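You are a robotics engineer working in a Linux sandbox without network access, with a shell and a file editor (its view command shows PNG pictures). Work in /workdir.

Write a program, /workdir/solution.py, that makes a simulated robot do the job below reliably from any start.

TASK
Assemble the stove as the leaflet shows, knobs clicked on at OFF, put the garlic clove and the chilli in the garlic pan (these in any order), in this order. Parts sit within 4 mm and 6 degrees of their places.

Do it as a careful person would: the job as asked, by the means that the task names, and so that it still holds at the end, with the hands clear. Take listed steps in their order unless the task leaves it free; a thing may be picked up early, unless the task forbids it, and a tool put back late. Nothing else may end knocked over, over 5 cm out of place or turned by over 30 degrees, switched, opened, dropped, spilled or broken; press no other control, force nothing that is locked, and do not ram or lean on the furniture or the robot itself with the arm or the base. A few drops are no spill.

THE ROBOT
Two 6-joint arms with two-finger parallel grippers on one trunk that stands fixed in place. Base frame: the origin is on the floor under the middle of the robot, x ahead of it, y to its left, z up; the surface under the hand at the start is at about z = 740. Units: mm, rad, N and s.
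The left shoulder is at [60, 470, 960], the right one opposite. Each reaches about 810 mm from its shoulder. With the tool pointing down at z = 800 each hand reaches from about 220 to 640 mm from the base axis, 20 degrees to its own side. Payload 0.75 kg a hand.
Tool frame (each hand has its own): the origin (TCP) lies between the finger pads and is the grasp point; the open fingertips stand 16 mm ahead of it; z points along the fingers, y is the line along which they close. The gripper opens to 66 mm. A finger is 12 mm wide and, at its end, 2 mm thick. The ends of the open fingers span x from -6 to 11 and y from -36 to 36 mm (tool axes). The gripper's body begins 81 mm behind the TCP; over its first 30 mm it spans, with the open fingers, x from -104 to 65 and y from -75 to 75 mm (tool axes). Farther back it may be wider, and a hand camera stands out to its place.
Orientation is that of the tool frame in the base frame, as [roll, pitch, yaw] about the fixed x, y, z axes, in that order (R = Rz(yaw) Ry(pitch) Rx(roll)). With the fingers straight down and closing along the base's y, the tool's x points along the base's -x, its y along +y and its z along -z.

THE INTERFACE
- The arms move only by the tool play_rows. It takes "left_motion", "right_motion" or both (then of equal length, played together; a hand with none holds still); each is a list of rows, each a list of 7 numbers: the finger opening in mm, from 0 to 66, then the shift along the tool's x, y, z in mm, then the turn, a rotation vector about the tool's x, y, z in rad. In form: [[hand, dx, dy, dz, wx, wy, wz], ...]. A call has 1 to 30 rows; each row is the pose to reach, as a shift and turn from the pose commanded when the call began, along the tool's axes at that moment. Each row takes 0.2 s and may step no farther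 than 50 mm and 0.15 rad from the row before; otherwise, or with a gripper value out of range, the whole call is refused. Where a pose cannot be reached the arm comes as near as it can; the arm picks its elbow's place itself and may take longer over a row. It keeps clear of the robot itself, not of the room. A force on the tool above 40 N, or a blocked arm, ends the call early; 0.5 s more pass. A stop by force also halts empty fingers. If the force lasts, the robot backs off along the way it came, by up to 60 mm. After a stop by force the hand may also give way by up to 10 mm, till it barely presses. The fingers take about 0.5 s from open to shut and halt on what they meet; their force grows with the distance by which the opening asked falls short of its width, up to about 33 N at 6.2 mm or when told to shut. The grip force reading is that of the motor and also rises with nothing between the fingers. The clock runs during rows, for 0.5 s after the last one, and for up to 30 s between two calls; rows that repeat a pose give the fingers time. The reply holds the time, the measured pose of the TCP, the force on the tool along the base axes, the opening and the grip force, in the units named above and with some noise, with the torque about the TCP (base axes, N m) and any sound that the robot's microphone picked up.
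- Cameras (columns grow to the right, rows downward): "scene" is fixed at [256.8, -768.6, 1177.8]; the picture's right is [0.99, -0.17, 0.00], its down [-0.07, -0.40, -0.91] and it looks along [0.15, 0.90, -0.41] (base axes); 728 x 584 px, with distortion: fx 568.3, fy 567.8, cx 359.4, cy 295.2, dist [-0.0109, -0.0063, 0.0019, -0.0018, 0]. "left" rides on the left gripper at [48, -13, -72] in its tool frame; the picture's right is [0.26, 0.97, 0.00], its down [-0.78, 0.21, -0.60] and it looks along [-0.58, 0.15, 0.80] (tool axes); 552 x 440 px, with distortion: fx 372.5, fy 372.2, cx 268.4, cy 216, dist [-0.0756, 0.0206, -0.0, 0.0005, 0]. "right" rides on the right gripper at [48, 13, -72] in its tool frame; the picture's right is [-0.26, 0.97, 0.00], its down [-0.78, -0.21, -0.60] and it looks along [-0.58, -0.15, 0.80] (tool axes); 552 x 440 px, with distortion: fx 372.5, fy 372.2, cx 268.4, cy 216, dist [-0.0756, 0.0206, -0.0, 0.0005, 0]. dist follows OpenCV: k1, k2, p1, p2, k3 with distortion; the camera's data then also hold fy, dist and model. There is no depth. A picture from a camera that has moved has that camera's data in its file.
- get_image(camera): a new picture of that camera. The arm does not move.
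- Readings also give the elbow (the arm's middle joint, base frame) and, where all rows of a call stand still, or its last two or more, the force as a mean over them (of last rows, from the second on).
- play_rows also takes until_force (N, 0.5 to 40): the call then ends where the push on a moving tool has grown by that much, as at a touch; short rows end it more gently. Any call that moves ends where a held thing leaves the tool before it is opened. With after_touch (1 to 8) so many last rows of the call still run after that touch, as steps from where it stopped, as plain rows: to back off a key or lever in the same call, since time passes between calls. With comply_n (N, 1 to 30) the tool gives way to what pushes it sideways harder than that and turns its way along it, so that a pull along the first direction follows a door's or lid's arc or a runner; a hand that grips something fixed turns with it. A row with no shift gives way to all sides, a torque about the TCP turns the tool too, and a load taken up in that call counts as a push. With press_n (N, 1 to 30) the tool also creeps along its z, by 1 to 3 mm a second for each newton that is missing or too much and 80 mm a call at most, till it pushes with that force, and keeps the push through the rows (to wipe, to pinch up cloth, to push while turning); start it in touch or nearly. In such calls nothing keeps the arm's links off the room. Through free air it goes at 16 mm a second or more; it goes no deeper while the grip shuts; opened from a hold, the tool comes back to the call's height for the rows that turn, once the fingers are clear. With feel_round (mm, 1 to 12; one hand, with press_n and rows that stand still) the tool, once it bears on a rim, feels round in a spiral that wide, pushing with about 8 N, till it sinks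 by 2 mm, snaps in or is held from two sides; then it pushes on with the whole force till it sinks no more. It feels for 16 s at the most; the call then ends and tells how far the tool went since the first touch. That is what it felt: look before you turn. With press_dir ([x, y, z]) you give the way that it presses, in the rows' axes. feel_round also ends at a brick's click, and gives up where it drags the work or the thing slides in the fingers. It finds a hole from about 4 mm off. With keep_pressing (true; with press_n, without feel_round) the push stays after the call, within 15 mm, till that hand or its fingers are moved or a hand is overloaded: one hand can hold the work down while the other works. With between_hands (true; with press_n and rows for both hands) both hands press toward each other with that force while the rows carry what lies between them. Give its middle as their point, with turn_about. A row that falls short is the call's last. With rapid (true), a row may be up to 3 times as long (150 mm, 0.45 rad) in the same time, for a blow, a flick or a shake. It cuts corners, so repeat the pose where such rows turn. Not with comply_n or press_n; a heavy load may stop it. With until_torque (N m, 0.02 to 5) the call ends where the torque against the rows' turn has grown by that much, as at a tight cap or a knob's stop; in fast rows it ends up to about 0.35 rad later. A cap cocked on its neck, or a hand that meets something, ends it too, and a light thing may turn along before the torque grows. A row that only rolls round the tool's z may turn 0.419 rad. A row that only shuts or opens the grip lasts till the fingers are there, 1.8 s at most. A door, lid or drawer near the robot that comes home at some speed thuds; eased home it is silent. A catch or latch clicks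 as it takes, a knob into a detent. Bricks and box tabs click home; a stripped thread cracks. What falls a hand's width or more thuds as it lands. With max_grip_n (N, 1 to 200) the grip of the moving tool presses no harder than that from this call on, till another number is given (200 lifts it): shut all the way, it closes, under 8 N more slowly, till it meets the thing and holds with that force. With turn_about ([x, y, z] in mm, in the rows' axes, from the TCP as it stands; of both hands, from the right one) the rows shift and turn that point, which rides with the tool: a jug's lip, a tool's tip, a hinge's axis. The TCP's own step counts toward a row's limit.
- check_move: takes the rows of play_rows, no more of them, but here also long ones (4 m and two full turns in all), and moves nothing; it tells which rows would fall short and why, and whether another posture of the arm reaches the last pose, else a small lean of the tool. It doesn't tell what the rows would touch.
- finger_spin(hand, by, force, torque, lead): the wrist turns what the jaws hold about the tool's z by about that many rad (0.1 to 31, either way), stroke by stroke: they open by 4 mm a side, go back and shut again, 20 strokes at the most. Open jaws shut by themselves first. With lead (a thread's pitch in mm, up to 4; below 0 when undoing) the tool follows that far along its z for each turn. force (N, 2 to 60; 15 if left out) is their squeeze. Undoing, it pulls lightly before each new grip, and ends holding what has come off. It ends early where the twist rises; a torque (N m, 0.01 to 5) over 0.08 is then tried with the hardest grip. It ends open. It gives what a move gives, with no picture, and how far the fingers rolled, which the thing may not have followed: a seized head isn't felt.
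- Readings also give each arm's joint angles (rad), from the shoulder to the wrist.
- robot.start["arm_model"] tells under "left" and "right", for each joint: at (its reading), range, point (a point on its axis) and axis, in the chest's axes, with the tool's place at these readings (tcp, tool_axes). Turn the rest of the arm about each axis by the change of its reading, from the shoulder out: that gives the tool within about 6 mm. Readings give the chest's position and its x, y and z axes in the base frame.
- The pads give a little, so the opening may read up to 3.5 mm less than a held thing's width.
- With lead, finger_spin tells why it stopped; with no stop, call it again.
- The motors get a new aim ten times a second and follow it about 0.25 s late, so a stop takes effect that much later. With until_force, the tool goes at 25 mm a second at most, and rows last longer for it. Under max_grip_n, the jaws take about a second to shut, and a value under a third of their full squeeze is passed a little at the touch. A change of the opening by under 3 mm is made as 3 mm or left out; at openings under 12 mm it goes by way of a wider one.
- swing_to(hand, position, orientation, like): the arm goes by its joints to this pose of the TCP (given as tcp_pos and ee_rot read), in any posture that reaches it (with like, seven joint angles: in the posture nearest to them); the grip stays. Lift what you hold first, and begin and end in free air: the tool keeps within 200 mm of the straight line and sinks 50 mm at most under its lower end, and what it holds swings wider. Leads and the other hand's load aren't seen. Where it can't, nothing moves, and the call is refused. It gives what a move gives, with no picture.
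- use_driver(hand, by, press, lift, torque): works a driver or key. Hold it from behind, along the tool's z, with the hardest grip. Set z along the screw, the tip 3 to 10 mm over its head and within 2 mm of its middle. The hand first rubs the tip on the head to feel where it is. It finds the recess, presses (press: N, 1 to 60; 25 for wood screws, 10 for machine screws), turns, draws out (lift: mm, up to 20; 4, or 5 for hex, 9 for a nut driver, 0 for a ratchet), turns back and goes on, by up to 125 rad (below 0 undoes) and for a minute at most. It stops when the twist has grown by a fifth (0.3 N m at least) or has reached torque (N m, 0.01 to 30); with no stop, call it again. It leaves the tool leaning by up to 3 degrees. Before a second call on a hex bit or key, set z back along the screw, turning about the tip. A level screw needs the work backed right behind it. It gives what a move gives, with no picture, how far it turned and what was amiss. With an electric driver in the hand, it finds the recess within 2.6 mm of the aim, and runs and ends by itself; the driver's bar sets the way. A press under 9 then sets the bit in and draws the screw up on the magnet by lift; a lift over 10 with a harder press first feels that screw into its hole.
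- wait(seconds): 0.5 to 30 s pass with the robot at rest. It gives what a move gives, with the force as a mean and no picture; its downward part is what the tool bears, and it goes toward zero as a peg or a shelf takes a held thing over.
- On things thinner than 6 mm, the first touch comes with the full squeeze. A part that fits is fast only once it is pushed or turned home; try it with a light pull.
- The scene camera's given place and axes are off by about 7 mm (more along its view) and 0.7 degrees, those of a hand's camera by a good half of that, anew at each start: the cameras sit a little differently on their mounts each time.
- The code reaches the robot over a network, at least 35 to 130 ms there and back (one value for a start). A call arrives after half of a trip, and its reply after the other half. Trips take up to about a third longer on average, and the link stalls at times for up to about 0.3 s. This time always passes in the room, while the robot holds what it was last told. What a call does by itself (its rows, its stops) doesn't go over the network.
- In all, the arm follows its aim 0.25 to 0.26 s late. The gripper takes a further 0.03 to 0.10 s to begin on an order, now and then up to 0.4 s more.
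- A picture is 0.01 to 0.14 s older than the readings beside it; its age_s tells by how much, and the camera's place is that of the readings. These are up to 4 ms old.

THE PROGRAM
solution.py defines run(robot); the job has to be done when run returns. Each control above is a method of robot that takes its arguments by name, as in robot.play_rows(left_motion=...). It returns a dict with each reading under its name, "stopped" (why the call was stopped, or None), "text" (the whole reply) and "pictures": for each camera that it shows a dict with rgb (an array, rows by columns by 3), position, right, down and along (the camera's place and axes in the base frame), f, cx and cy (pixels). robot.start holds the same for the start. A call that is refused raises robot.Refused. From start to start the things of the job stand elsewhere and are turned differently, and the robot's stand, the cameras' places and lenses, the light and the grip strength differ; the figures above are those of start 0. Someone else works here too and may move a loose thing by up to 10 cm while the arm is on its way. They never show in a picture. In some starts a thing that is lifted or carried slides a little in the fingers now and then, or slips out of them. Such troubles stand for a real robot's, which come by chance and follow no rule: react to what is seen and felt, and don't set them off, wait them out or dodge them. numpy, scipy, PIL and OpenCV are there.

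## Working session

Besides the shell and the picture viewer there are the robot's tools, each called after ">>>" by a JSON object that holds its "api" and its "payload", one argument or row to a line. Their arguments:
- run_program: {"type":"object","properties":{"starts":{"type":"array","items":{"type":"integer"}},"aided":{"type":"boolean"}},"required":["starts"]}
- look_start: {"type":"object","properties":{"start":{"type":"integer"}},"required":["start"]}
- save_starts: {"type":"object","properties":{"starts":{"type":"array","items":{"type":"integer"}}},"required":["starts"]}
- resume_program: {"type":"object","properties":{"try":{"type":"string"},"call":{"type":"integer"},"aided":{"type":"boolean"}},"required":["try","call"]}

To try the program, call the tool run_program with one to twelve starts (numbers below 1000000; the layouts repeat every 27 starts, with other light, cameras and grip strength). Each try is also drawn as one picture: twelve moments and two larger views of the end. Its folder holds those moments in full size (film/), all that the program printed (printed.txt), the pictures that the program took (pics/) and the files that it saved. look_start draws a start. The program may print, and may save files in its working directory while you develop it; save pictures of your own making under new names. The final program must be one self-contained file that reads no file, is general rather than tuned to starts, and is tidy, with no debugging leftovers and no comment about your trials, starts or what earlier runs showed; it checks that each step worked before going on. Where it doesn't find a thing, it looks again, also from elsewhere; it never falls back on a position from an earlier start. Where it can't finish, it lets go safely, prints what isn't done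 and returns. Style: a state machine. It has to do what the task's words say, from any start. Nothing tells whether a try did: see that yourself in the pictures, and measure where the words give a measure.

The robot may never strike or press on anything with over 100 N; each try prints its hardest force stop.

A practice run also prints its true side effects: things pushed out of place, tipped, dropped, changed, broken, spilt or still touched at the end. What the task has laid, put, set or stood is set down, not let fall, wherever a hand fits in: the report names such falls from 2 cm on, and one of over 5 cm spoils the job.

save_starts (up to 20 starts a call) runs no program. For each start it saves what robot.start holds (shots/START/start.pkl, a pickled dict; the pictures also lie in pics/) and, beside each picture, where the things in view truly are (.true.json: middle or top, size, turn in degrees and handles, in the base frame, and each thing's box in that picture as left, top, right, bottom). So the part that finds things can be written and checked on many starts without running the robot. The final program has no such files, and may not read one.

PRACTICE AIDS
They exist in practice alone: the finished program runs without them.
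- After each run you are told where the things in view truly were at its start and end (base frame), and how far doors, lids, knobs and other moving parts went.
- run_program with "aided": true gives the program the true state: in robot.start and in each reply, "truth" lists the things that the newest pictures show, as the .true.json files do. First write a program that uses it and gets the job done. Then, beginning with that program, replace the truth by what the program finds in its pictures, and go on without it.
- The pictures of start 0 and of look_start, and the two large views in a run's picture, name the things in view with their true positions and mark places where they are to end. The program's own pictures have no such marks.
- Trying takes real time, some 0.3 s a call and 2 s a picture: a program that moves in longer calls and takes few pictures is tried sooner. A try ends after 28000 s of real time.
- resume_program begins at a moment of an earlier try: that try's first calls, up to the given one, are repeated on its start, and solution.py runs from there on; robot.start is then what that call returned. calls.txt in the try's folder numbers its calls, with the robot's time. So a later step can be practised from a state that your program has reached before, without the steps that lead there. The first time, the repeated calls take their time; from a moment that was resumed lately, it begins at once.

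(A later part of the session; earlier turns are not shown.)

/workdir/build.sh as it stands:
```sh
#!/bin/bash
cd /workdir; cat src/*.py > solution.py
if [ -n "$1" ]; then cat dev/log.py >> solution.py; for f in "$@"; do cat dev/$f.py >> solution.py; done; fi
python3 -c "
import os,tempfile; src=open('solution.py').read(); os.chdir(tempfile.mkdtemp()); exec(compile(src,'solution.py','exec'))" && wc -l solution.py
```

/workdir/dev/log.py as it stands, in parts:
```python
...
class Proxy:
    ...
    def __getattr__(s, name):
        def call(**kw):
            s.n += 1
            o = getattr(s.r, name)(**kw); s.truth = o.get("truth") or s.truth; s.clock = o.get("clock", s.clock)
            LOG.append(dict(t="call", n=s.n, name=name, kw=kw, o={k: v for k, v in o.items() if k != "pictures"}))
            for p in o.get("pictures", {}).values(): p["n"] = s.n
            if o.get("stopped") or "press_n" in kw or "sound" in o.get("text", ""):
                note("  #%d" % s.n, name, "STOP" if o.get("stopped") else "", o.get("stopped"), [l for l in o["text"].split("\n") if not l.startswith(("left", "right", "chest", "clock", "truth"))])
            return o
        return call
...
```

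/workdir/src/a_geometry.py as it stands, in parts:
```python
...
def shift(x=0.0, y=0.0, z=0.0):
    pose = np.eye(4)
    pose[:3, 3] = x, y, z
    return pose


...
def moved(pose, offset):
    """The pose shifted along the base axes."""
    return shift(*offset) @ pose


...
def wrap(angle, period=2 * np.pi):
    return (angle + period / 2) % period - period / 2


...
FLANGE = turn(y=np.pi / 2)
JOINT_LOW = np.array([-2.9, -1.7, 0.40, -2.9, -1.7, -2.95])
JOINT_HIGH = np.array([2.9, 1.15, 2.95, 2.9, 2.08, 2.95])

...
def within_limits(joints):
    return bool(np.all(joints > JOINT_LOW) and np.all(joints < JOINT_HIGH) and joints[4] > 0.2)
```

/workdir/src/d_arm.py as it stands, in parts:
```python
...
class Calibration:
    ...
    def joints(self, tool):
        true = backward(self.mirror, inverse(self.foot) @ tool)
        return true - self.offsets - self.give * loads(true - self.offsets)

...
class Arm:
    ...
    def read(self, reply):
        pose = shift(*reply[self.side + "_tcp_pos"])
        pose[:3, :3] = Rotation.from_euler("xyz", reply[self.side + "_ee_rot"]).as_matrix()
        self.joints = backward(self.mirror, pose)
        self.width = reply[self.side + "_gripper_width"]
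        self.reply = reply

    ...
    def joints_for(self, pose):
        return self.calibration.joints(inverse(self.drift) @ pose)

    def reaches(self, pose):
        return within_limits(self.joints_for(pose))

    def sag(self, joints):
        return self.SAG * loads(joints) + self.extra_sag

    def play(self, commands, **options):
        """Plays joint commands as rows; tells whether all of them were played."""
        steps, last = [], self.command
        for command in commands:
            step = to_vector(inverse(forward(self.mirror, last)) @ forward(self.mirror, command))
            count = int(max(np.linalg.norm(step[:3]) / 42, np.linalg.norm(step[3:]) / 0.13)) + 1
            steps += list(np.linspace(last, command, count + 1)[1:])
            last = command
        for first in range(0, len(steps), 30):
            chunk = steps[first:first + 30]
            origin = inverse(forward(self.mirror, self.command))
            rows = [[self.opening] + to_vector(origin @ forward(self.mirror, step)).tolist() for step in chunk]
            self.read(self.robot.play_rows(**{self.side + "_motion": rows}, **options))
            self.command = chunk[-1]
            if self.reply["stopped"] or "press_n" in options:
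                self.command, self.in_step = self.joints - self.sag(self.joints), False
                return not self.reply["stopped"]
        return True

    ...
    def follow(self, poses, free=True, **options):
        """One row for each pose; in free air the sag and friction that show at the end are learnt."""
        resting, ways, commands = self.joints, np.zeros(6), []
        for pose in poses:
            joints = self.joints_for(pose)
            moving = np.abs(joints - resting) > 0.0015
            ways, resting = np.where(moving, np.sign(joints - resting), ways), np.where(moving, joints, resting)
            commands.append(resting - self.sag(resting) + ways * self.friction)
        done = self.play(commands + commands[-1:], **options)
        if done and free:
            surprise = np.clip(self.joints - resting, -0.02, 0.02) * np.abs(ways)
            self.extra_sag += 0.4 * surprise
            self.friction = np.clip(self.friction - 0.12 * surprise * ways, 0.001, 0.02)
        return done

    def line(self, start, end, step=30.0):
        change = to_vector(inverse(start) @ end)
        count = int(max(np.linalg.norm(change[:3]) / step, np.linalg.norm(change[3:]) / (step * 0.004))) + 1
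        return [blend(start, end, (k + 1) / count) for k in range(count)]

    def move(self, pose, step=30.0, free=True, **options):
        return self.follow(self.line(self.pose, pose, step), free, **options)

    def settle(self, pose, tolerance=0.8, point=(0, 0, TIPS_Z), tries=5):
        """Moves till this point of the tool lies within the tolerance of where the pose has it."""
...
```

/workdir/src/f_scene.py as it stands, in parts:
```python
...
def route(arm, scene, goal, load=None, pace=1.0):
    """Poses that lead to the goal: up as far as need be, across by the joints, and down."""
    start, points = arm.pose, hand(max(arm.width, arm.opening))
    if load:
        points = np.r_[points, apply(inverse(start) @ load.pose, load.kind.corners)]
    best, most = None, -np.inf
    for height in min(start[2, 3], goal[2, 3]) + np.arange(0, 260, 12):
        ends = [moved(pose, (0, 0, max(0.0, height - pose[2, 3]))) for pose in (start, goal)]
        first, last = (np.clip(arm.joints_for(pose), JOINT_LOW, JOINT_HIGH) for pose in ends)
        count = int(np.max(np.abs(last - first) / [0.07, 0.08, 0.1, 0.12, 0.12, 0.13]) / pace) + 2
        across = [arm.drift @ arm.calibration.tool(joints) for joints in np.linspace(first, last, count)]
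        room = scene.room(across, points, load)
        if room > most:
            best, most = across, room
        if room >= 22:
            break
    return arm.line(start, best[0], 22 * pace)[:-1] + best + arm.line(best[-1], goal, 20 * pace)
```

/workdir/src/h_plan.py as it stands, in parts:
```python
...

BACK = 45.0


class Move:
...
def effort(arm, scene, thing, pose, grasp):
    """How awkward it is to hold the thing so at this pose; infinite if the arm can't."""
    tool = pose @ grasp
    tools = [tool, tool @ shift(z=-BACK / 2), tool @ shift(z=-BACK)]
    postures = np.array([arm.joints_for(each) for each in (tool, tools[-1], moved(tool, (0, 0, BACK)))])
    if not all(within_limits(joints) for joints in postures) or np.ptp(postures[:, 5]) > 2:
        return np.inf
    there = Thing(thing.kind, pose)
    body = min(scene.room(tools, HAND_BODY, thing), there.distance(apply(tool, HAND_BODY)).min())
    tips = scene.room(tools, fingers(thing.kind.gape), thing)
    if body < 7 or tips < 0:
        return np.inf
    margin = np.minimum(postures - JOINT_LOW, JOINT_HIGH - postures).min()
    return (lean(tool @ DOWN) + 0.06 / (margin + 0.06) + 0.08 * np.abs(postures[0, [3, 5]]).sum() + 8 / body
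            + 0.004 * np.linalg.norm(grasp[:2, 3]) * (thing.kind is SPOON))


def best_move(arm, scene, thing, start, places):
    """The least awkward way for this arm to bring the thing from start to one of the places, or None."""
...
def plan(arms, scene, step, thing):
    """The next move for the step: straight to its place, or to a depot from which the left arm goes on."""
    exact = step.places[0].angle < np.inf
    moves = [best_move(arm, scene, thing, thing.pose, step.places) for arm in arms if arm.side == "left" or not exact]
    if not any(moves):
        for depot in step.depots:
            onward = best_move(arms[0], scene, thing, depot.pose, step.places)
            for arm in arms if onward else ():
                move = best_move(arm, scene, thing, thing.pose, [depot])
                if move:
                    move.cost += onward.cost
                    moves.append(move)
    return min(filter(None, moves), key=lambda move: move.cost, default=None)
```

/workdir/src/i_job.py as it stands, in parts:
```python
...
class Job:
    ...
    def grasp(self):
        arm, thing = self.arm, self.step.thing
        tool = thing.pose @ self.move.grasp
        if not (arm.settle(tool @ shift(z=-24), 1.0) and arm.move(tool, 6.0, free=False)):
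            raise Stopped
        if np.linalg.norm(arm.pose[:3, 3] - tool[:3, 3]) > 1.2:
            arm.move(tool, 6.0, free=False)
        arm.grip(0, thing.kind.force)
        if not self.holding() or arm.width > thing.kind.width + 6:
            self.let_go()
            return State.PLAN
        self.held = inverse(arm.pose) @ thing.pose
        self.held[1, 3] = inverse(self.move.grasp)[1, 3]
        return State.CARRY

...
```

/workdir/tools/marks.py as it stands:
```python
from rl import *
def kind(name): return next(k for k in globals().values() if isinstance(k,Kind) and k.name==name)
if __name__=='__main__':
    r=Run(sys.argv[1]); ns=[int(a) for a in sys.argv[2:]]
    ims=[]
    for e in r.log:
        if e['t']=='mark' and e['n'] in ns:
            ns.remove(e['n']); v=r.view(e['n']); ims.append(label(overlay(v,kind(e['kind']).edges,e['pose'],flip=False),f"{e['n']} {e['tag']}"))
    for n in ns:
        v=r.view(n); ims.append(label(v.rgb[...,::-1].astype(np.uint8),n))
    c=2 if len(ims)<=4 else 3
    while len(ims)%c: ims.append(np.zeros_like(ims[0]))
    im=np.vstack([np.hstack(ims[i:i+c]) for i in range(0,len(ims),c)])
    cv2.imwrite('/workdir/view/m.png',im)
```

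View /workdir/view/m.png

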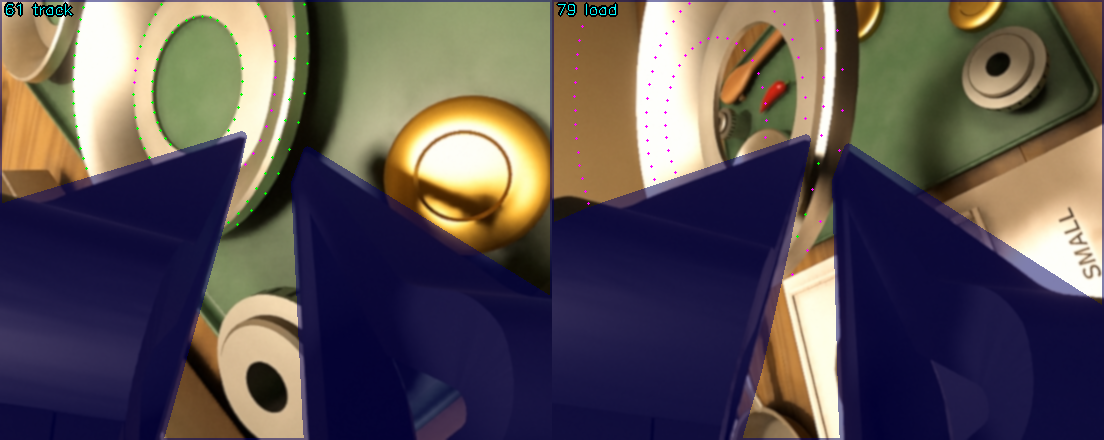

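```bash
cd /workdir && cat > tools/ed.py <<'E'
def ed(f,*pairs):
    p='/workdir/'+f; s=open(p).read()
    for a,b in zip(pairs[::2],pairs[1::2]):
        assert s.count(a)==1,(f,s.count(a),a[:80]); s=s.replace(a,b)
    open(p,'w').write(s)
E
cd tools && python3 - <<'E'
from ed import ed
ed('src/a_geometry.py',
"JOINT_LOW = np.array([-2.9, -1.7, 0.40, -2.9, -1.7, -2.95])\nJOINT_HIGH = np.array([2.9, 1.15, 2.95, 2.9, 2.08, 2.95])",
"JOINT_LOW = np.array([-2.9, -1.7, 0.40, -2.2, 0.25, -2.95])\nJOINT_HIGH = np.array([2.9, 1.15, 2.95, 2.2, 2.08, 2.95])",
" and np.all(joints < JOINT_HIGH) and joints[4] > 0.2)"," and np.all(joints < JOINT_HIGH))")
ed('src/d_arm.py',
"""    def reaches(self, pose):
""","""    def joints_near(self, pose, joints):
        \"\"\"The posture within the limits that comes nearest to the pose on the way from these joint angles.\"\"\"
        return np.clip(joints + wrap(self.joints_for(pose) - joints), JOINT_LOW - 0.03, JOINT_HIGH + 0.03)

    def reaches(self, pose):
""",
"""            if self.reply["stopped"] or "press_n" in options:
                self.command, self.in_step = self.joints - self.sag(self.joints), False
                return not self.reply["stopped"]
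""","""            cut_short = self.reply["stopped"] or "out of reach" in self.reply["text"]
            if cut_short or "press_n" in options:
                self.command, self.in_step = self.joints - self.sag(self.joints), False
                return not cut_short
""",
"            joints = self.joints_for(pose)\n            moving","            joints = self.joints_near(pose, resting)\n            moving")
ed('src/f_scene.py',
"""        first, last = (np.clip(arm.joints_for(pose), JOINT_LOW, JOINT_HIGH) for pose in ends)
""","""        first, last = arm.joints_near(ends[0], arm.joints), arm.joints_near(ends[1], arm.joints_for(goal))
""",
"""    return arm.line(start, best[0], 22 * pace)[:-1] + best + arm.line(best[-1], goal, 20 * pace)""",
"""    return arm.line(start, best[0], 22 * pace)[:-1] + best + arm.line(best[-1], goal, 20 * pace)""")
ed('src/h_plan.py',
"""    postures = np.array([arm.joints_for(each) for each in (tool, tools[-1], moved(tool, (0, 0, BACK)))])""",
"""    postures = np.array([arm.joints_for(each) for each in (tool, tools[-1], moved(tool, (0, 0, 60)))])""",
"""    exact = step.places[0].angle < np.inf
    moves = [best_move(arm, scene, thing, thing.pose, step.places) for arm in arms if arm.side == "left" or not exact]
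    if not any(moves):
""","""    moves = [best_move(arm, scene, thing, thing.pose, step.places) for arm in arms]
    if not any(move and move.cost < AWKWARD for move in moves):
""","BACK = 45.0\n","BACK = 45.0\nAWKWARD = 3.5\n",
"move.cost += onward.cost","move.cost = max(move.cost, onward.cost) + 0.5")
ed('dev/log.py','if o.get("stopped") or "press_n" in kw or "sound" in o.get("text", ""):','if o.get("stopped") or "press_n" in kw or "sound" in o.get("text", "") or "out of reach" in o.get("text", ""):',
'''o.get("stopped"), [l for l in o["text"].split("\\n") if not l.startswith(("left", "right", "chest", "clock", "truth"))])''',
'''[l[:230] for l in o["text"].split("\\n") if "out of" in l or not l.startswith(("left", "right", "chest", "clock", "truth", "stops so"))])''')
ed('src/i_job.py',"arm.settle(tool @ shift(z=-24), 1.0)","arm.settle(tool @ shift(z=-24), 1.5)")
E
cat tp.py; python3 tp.py "[0,18,23]"
```

```text
from rl import *
from lay import truth
import time
KN={k.name:k for k in (BOWL,LARGE_HEAD,SMALL_HEAD,LARGE_CAP,SMALL_CAP,KNOB,SPOON,GARLIC,CHILLI,SUPPORT)}; KN['pan']=PAN
def setup(st):
    t=truth(st); b=t['table stove body'][0]; S=upright(b[0],b[1],0,np.radians(b[3]+90)); scene=Scene()
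    arms=[Arm(Fake(st),s) for s in ('left','right')]
    for a in arms: a.calibration.origin=inverse(S); a.calibration.adopt(a.calibration.errors)
    for k,l in t.items():
        if k in KN:
            K=KN[k]
            for p in l: scene.things.append(Thing(K,inverse(S)@upright(p[0],p[1],752 if K is SPOON else 740.5 if K is PAN else 744,np.radians(p[3]+(90 if K in (KNOB,SPOON) else 0)))))
    return arms,scene
if __name__=='__main__':
  for st in eval(sys.argv[1]):
    arms,scene=setup(st); out=[]; t0=time.time()
    for step in leaflet():
        c=[t for t in scene.things if t.kind is step.kind and (t.step is None or t.kind in (GARLIC,CHILLI))]
        if not c: out.append('-'); continue
        step.thing=t=c[0]; t.step=step; s=''
        for i in range(3):
            m=plan(arms,scene,step,t)
            if not m: s+='XXX'; t.pose=step.places[0].pose; break
            s+='%s%.1f/%d'%(m.arm.side[0].upper(),m.cost,np.degrees(lean(t.pose@m.grasp@DOWN))); t.pose=m.goal
            if m.place in step.places: break
        out.append(s)
    print(st,'%.0fs'%(time.time()-t0),' '.join(out),flush=True)
0 12s R3.5/45L2.3/42 R2.7/42 L0.7/0 R2.3/25L0.5/0 R2.1/8L0.4/0 L1.6/17 L0.6/0 L0.6/0 R1.8/8L0.6/0 R1.9/17L0.6/0 R2.6/17L0.7/0 R1.5/17 R1.3/8 L2.2/28 L1.6/8 XXX
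18 11s R3.4/45L2.4/42 R2.5/42 R1.4/0L0.9/8 R1.1/8 R1.2/0L0.7/0 R1.1/8 L0.5/0 L0.6/0 R1.5/0L1.0/8 R0.8/0 R1.3/0L0.8/0 R0.5/0 R0.5/0 L2.0/28 R1.9/8 XXX
23 23s R3.6/45L2.3/42 L3.4/45 L0.6/0 R2.6/33L0.5/0 R2.5/25L0.4/0 L1.0/8 L0.7/0 L0.5/0 R2.6/25L0.6/0 R2.4/25L0.6/0 XXX R2.5/33 R2.3/33 XXX L1.6/8 XXX
```

```bash
cd /workdir && ./build.sh trace lenient
```

```text
1541 solution.py
```

>>> {"api": "run_program", "payload": {
  "starts": [0,18],
  "aided": true
}}

```text
start 0: the program ran to its end; ended at 491 s after 278 calls; force stops 0; side effects: none; picture: runs/010_start0/film.png
truly, at the start (base frame, mm): table stove body middle [429.0, 287.0, 780.0], turned -89.0 degrees; drip bowl middle [627.0, -80.0, 757.0], turned -91.0 degrees; large burner head middle [330.0, -31.0, 766.0], turned -91.0 degrees; large burner cap middle [430.0, -194.0, 749.0], turned -91.0 degrees; pan support middle [605.0, 669.0, 761.0], turned -93.0 degrees; drip bowl middle [455.0, -78.0, 757.0], turned -91.0 degrees; small burner head middle [665.0, -200.0, 766.0], turned -91.0 degrees; small burner cap middle [329.0, -111.0, 749.0], turned -91.0 degrees; pan support middle [397.0, 679.0, 761.0], turned -93.0 degrees; stirring spoon middle [575.0, -262.0, 757.0], turned -91.0 degrees; garlic pan middle [717.0, 193.0, 770.0], turned -91.0 degrees; stove knob middle [328.0, -186.0, 756.0], turned -66.0 degrees; stove knob middle [327.0, -251.0, 756.0], turned -131.0 degrees; garlic clove middle [501.0, -198.0, 753.0], turned -21.0 degrees; pan top [717.0, 257.0, 744.0], turned -91.0 degrees; chilli middle [586.0, -198.0, 752.0], turned 4.0 degrees
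truly, at the end (base frame, mm): table stove body middle [429.0, 287.0, 780.0], turned -89.0 degrees; drip bowl middle [461.0, 415.0, 805.0], turned 29.0 degrees; drip bowl middle [468.0, 157.0, 805.0], turned -108.0 degrees; small burner head middle [466.0, 157.0, 807.0], turned -48.0 degrees; small burner cap middle [465.0, 157.0, 827.0], turned -74.0 degrees; pan support middle [397.0, 679.0, 761.0], turned -93.0 degrees; stirring spoon middle [575.0, -262.0, 757.0], turned -91.0 degrees; garlic pan middle [717.0, 193.0, 770.0], turned -91.0 degrees; stove knob middle [328.0, -186.0, 756.0], turned -66.0 degrees; stove knob middle [327.0, -251.0, 756.0], turned -131.0 degrees; garlic clove middle [501.0, -198.0, 753.0], turned -21.0 degrees; pan top [717.0, 257.0, 744.0], turned -91.0 degrees; chilli middle [586.0, -198.0, 752.0], turned 4.0 degrees; dishcloth middle [414.0, -503.0, 753.0], its own corners [[555.0, -470.0, 741.0], [494.0, -615.0, 741.0], [298.0, -498.0, 741.0], [350.0, -342.0, 741.0]], 41% lying open; grate tray middle [501.0, 674.0, 746.0], turned -93.0 degrees; burner parts tray middle [501.0, -143.0, 746.0], turned -91.0 degrees
All done.

start 18: the program ran to its end; ended at 504 s after 295 calls; force stops 0; side effects: none; picture: runs/010_start18/film.png
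truly, at the start (base frame, mm): table stove body middle [373.0, 140.0, 780.0], turned -84.0 degrees; drip bowl middle [580.0, -225.0, 757.0], turned -90.0 degrees; large burner head middle [283.0, -180.0, 766.0], turned -90.0 degrees; large burner cap middle [385.0, -342.0, 749.0], turned -90.0 degrees; pan support middle [561.0, 532.0, 761.0], turned -93.0 degrees; drip bowl middle [408.0, -225.0, 757.0], turned -90.0 degrees; small burner head middle [620.0, -345.0, 766.0], turned -90.0 degrees; small burner cap middle [283.0, -260.0, 749.0], turned -90.0 degrees; pan support middle [353.0, 543.0, 761.0], turned -93.0 degrees; stirring spoon middle [531.0, -408.0, 757.0], turned -90.0 degrees; garlic pan middle [663.0, 57.0, 770.0], turned -92.0 degrees; stove knob middle [283.0, -335.0, 756.0], turned -65.0 degrees; stove knob middle [283.0, -400.0, 756.0], turned -130.0 degrees; garlic clove middle [456.0, -345.0, 753.0], turned -20.0 degrees; pan top [665.0, 121.0, 744.0], turned -92.0 degrees; chilli middle [541.0, -344.0, 752.0], turned 5.0 degrees
truly, at the end (base frame, mm): table stove body middle [373.0, 140.0, 780.0], turned -84.0 degrees; drip bowl middle [394.0, 271.0, 805.0], turned -10.0 degrees; large burner head middle [394.0, 273.0, 807.0], turned -26.0 degrees; large burner cap middle [394.0, 272.0, 827.0], turned 15.0 degrees; pan support middle [561.0, 532.0, 761.0], turned -93.0 degrees; drip bowl middle [419.0, 14.0, 805.0], turned -90.0 degrees; small burner head middle [422.0, 15.0, 807.0], turned -56.0 degrees; small burner cap middle [422.0, 15.0, 827.0], turned 133.0 degrees; pan support middle [353.0, 543.0, 761.0], turned -93.0 degrees; stirring spoon middle [531.0, -408.0, 757.0], turned -90.0 degrees; garlic pan middle [663.0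, 57.0, 770.0], turned -92.0 degrees; stove knob middle [283.0, -335.0, 756.0], turned -65.0 degrees; stove knob middle [283.0, -400.0, 756.0], turned -130.0 degrees; garlic clove middle [456.0, -345.0, 753.0], turned -20.0 degrees; pan top [665.0, 121.0, 744.0], turned -92.0 degrees; chilli middle [541.0, -344.0, 752.0], turned 5.0 degrees
All done.
```

```bash
cd /workdir && cut -c1-220 runs/010_start0/out.txt | tail -n +4
```

```text
#58 t=118 PLAN drip bowl in the large well try 1 right cost 2.9 tilt 43 from (193.0 -368.7 744.0|-0.5 0.3 0) to (-112.0 -203.0 810.0|0.0 0.0 45)
   #61 track d[0. 0. 0.] 0.64 (191.7 -369.0 745.8|-0.3 -0.5 -0) was (1.3 0.4 -1.8|-0.5 0.3 0) T(192 -370 757|-92)
   #65 grasp CARRY w 9.2 33.4 (-1.8 2.7 -1.6|0.3 0.4 1)
   #68 load d[-0.   0.  -0.5] False slid (-1.8 2.7 -1.6|0.3 0.4 1) at (-114.7 -202.1 833.8|0.1 0.2 45) T(-117 -207 832|-43) w 8.2
     #71 bring 7: (-0.3 1.0 7.7|-0.1 -0.0 0) [2.0, 2.8, 1.7]
     #76 bring 4: (-0.7 1.1 5.0|-0.2 -0.1 0) [1.8, 2.1, 2.4]
     #77 bring 0: (-0.4 1.8 4.0|0.1 -0.4 -0) [-2.0, -1.5, 8.5]
   #80 track d[ 0.1 -0.1 -0.5] NONE (-112.4 -201.2 814.0|0.1 -0.4 45) T(-119 -205 823|-42)
   CHECK SEEK
#81 SEEK PLAN (-118.1 -204.2 810.5|-0.1 -0.1 -0)
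#83 t=163 PLAN drip bowl in the large well try 2 left cost 2.3 tilt 43 from (-118.1 -204.2 810.5|-0.1 -0.1 -0) to (35.0 130.0 793.0|0.0 0.0 75)
   #85 track d[0. 0. 0.] 0.67 (-117.3 -201.0 810.0|0.2 -0.1 0) was (-0.7 -3.2 0.5|-0.1 -0.1 -0) T(-119 -205 823|-42)
   #93 grasp CARRY w 9.3 32.9 (-0.4 1.2 0.3|-0.2 -0.4 0)
   #96 load d[0. 0. 0.] False slid (-0.4 1.2 0.3|-0.2 -0.4 0) at (34.7 129.1 832.6|0.1 -0.1 75) T(32 132 831|28) w 8.2
     #99 bring 24: (0.2 -0.6 25.1|-0.1 0.2 -0) [-0.8, -0.9, -0.1]
   #100 load d[0. 0. 0.] False slid (-0.4 1.2 0.3|-0.2 -0.4 0) at (35.3 128.8 818.5|-0.2 0.1 75) T(33 131 818|28) w 8.2
     #105 bring 21: (-0.5 -0.8 21.7|-0.1 0.1 -0) [-0.2, 0.3, 0.5]
     #106 bring 13: (0.7 -0.9 14.2|-0.1 0.2 0) [1.2, 1.1, 3.5]
   #109 track d[0. 0. 0.] NONE (35.7 129.1 807.2|-0.1 0.2 75) T(34 127 805|27)
   CHECK SEEK
#109 t=201 PLAN drip bowl in the small well try 1 right cost 2.6 tilt 43 from (22.9 -361.8 743.2|-0.8 -0.4 -0) to (35.0 -130.0 793.0|0.0 0.0 -15)
   #112 track d[0. 0. 0.] 0.66 (22.0 -363.6 744.7|-0.4 -0.8 0) was (0.9 1.8 -1.5|-0.8 -0.4 -0) T(20 -365 757|-92)
   #117 grasp CARRY w 10.2 32.7 (-1.5 1.2 -1.3|-0.1 0.5 0)
   #120 load d[0. 0. 0.] False slid (-1.5 1.2 -1.3|-0.1 0.5 0) at (35.3 -131.6 832.9|0.2 0.0 -15) T(35 -138 832|-108) w 8.8
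     #125 bring 24: (0.9 0.4 25.2|-0.1 -0.1 -0) [0.1, 1.2, 1.0]
   #126 load d[0. 0. 0.] False slid (-1.5 1.2 -1.3|-0.1 0.5 0) at (35.8 -130.0 817.6|-0.2 -0.1 -15) T(36 -136 819|-108) w 8.9
     #127 bring 21: (0.2 0.0 20.4|0.1 -0.0 -0) [-3.0, -4.7, 2.3]
     #128 bring 13: (-0.0 -0.0 15.6|0.3 -0.1 -0) [-3.3, -2.9, 4.5]
   #131 track d[0. 0. 0.] NONE (35.0 -130.0 808.6|0.3 -0.1 -15) T(37 -131 805|-109)
   CHECK SEEK
#131 t=234 PLAN large burner head on its jet try 1 left cost 0.7 tilt 0 from (-104.0 -315.5 744.3|-0.2 -0.2 -0) to (35.0 130.0 783.0|0.0 0.0 45)
   #134 track d[0. 0. 0.] 0.95 (-104.6 -314.9 743.5|-0.4 0.1 -0) was (0.6 -0.6 0.9|-0.2 -0.2 0) T(-105 -316 766|-92)
   #138 grasp CARRY w 55.2 33.0 (0.5 -0.9 0.6|-0.1 0.1 -0)
   #142 load d[0. 0. 0.] True slid (0.8 -2.0 0.3|-0.1 0.4 -0) at (34.2 130.0 833.0|-0.1 0.2 45) T(35 130 856|-50) w 54.8
     #144 bring 34: (-0.6 -0.4 33.2|0.2 0.2 0) [-1.0, 0.3, -2.2]
   #145 load d[0. 0. 0.] True slid (0.7 -1.9 0.3|0.1 0.4 -0) at (34.0 129.8 816.0|0.2 0.2 45) T(35 130 838|-50) w 54.8
     #150 bring 31: (-0.5 0.7 31.5|0.2 -0.1 -0) [-0.5, 1.0, -1.2]
     #151 bring 25: (1.1 -0.1 25.7|-0.1 -0.0 0) [-0.6, -0.5, 1.0]
     #152 bring 19: (1.2 -1.0 19.5|-0.4 0.1 0) [1.3, -0.2, 1.1]
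     #153 bring 13: (1.0 -0.9 13.7|-0.2 0.1 0) [0.9, -0.6, 1.1]
     #154 bring 7: (1.0 -1.4 7.2|-0.2 0.1 0) [-0.4, -0.8, 1.5]
     #155 bring 0: (0.8 -1.0 1.7|-0.1 0.1 0) [-1.3, -0.2, 6.6]
     #156 bring -3: (0.9 -1.0 1.5|-0.1 0.1 0) [-4.3, 1.0, 12.6]
   #159 track d[0. 0. 0.] 0.80 (34.4 129.7 784.5|-0.4 -0.1 -0) was (1.5 -0.6 0.0|-0.1 0.1 45) T(35 129 807|-51)
   CHECK done
#159 t=281 PLAN small burner head on its jet try 1 right cost 2.4 tilt 26 from (229.7 -490.1 744.4|-0.2 0.0 0) to (-102.0 -195.0 810.0|0.0 0.0 30)
   #162 track d[0. 0. 0.] 0.85 (228.0 -490.5 744.1|-0.4 -0.1 -0) was (1.7 0.4 0.4|-0.2 0.0 0) T(227 -491 766|-92)
   #168 grasp CARRY w 43.1 33.3 (-1.4 -0.8 -2.7|-0.1 -0.2 0)
   #172 load d[0.4 0.3 0.3] True slid (-0.9 -0.2 -1.0|0.5 -0.0 0) at (-105.0 -188.4 839.0|0.0 0.0 30) T(-105 -189 861|-64) w 43.0
     #177 bring 7: (-0.4 -1.8 3.7|0.0 0.3 0) [-1.6, -3.3, -1.6]
     #182 bring 4: (0.3 -0.4 3.3|-0.1 0.1 0) [-2.1, -4.8, -1.4]
     #183 bring 0: (-0.5 0.9 1.8|0.1 -0.3 -0) [-0.3, 1.2, 1.1]
     #184 bring -3: (-0.8 0.7 -0.4|0.2 -0.2 -0) [-1.6, -3.7, 1.5]
   #187 track d[0.4 0.5 0.3] 0.86 (-103.1 -193.8 809.8|-0.1 -0.2 30) was (0.3 -0.6 -0.2|0.2 -0.2 0) T(-103 -195 832|-64)
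   CHECK PLAN
#187 t=323 PLAN small burner head on its jet try 2 left cost 0.5 tilt 0 from (-103.1 -193.8 809.8|-0.1 -0.2 30) to (35.0 -130.0 783.0|0.0 0.0 45)
   #190 track d[ 0.3 -0.6  0.6] 0.86 (-103.5 -194.2 810.5|-0.1 -0.2 30) was (0.4 0.4 -0.7|-0.1 -0.2 0) T(-103 -195 832|-64)
   #194 grasp CARRY w 43.0 33.4 (-0.0 -1.2 0.1|-0.0 0.0 -0)
   #197 load d[0. 0. 0.] True slid (-0.6 -2.7 -0.3|0.7 1.0 -0) at (38.1 -129.3 833.7|-0.5 1.1 45) T(39 -130 857|-49) w 43.0
     #198 bring 34: (0.2 1.1 34.2|-0.1 0.1 0) [1.7, -0.6, 1.0]
   #199 load d[0. 0. 0.] True slid (-0.4 -1.4 0.6|0.2 -0.2 -0) at (34.2 -127.0 817.7|0.5 -1.3 45) T(35 -129 840|-49) w 43.0
     #204 bring 31: (-1.1 0.2 30.6|0.1 -0.1 -0) [-2.5, 1.8, -1.0]
     #205 bring 25: (-0.2 0.2 25.0|-0.1 -0.1 -0) [0.7, -0.5, 0.7]
     #206 bring 19: (0.0 -0.0 19.0|-0.2 -0.0 -0) [0.3, 0.4, 1.2]
     #207 bring 13: (-0.7 -0.0 11.8|0.1 -0.1 -0) [0.4, -1.8, 0.8]
     #208 bring 7: (-0.8 0.0 7.0|0.0 -0.1 -0) [0.2, -1.3, 0.6]
     #209 bring 0: (-0.4 -0.2 1.4|-0.2 0.1 -0) [1.8, -2.1, 8.8]
     #210 bring -3: (0.6 -0.6 1.6|-0.4 0.1 -0) [-6.9, 5.0, 4.7]
   #213 track d[0. 0. 0.] 0.84 (34.7 -130.0 784.2|-0.0 0.1 0) was (0.9 -0.6 0.3|-0.4 0.1 45) T(36 -131 807|-49)
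   CHECK done
#213 t=361 PLAN large burner cap on its head try 1 right cost 2.0 tilt 17 from (-4.8 -479.6 741.0|-0.0 0.1 0) to (-102.0 -195.0 810.0|0.0 0.0 -180)
   #216 track d[0. 0. 0.] 1.00 (-4.8 -480.0 745.2|-0.1 0.1 0) was (-0.0 0.4 -4.2|-0.0 0.1 -0) T(-7 -481 749|-92)
   #221 grasp CARRY w 57.2 32.5 (0.5 0.3 0.0|0.2 0.2 -0)
   #225 load d[-0.7 -0.8 -0.1] True slid (0.4 0.2 0.4|-0.0 -0.2 -0) at (-106.0 -194.7 833.6|0.3 0.3 -180) T(-105 -195 838|88) w 57.2
     #226 bring 7: (-0.0 -1.0 7.0|0.2 -0.1 0) [1.1, 1.8, 2.3]
     #231 bring 4: (0.9 0.1 6.3|0.0 -0.0 -0) [3.8, 7.6, -2.4]
     #232 bring 0: (1.2 0.7 1.4|-0.3 -0.1 0) [0.5, 4.1, 6.2]
     #233 bring -3: (2.1 1.4 1.4|-0.5 -0.3 -0) [0.0, 2.2, 7.6]
   #236 track d[-0.7 -0.6 -0.1] 0.98 (-101.3 -193.7 809.0|-0.5 -0.3 180) was (1.4 0.1 2.4|-0.5 -0.3 0) T(-101 -194 815|88)
   CHECK PLAN
#236 t=401 PLAN large burner cap on its head try 2 left cost 0.8 tilt 8 from (-101.3 -193.7 809.0|-0.5 -0.3 180) to (35.0 130.0 820.0|0.0 0.0 150)
   #240 track d[-0.9  2.   0.2] 1.00 (-100.5 -193.4 808.7|-0.4 -0.1 180) was (-0.8 -0.3 0.3|-0.5 -0.3 -0) T(-101 -194 815|88)
   #244 grasp CARRY w 57.3 33.2 (2.1 1.2 0.4|-0.0 -0.1 -0)
   #247 load d[0. 0. 0.] True slid (2.9 1.7 3.0|-1.7 -1.3 -0) at (32.9 131.6 850.3|1.9 0.1 150) T(33 131 855|58) w 57.3
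     #249 bring 14: (-0.2 1.2 14.3|-0.0 0.0 0) [3.1, -0.4, -3.1]
   #250 load d[0. 0. 0.] True slid (2.8 2.2 4.0|-2.5 -2.5 -0) at (34.3 130.4 834.9|1.3 0.6 150) T(34 131 839|58) w 57.3
     #251 bring 11: (-0.6 0.1 10.9|0.1 0.0 -0) [6.0, -0.4, -2.9]
     #252 bring 5: (-1.1 -0.7 4.9|0.2 0.0 0) [-1.6, 0.8, 2.4]
     #253 bring 0: (0.7 -1.5 3.4|-0.3 0.2 0) [-1.5, 0.3, 7.7]
   #256 track d[0. 0. 0.] 0.85 (35.5 129.6 821.0|0.8 -0.1 150) was (0.1 -1.1 2.4|-0.3 0.2 0) T(35 129 827|58)
   CHECK done
#256 t=438 PLAN small burner cap on its head try 1 left cost 1.5 tilt 17 from (-105.8 -395.7 743.0|-0.0 -0.1 -0) to (35.0 -130.0 820.0|0.0 0.0 15)
   #258 track d[0. 0. 0.] 1.00 (-106.0 -395.6 744.4|0.4 -0.6 0) was (0.2 -0.1 -1.3|-0.0 -0.1 -0) T(-107 -396 749|-92)
   #261 grasp CARRY w 45.0 33.7 (-0.6 1.1 -0.3|0.1 -0.0 -0)
   #264 load d[0. 0. 0.] True slid (-2.2 1.9 0.5|-4.2 5.6 0) at (33.8 -127.5 849.8|-5.4 3.8 15) T(37 -129 854|-76) w 45.0
     #266 bring 14: (0.1 1.2 13.5|0.1 -0.2 -0) [-4.0, 3.4, 0.1]
   #267 load d[0. 0. 0.] True slid (-2.8 2.6 1.5|-4.6 5.4 0) at (34.1 -127.8 834.1|-0.4 -0.7 15) T(38 -131 837|-77) w 45.0
     #271 bring 11: (0.1 -0.5 10.7|-0.0 0.0 -0) [0.3, -0.2, -3.9]
     #272 bring 5: (1.2 -1.8 8.4|-0.7 0.5 -0) [0.3, -1.2, 5.5]
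  #273 play_rows  ['the left tool went since the first touch: [-5.9, 2.5, -4.6]']
     #273 push 10: (-3.8 0.4 3.4|-2.5 0.7 1) [-2.8, 3.9, 8.9]
   #276 track d[0. 0. 0.] 0.86 (31.1 -128.8 824.7|-6.1 3.0 16) was (0.0 -0.8 -1.3|-2.5 0.7 -0) T(34 -131 827|-75)
   CHECK PLAN
#276 PLAN -> State.REVIEW None
#277 REVIEW FINISH None
cpu 35
```

```bash
cd /workdir/tools && python3 marks.py 10_0 61 68 80 100 109 126
```

```text
(no output)
```

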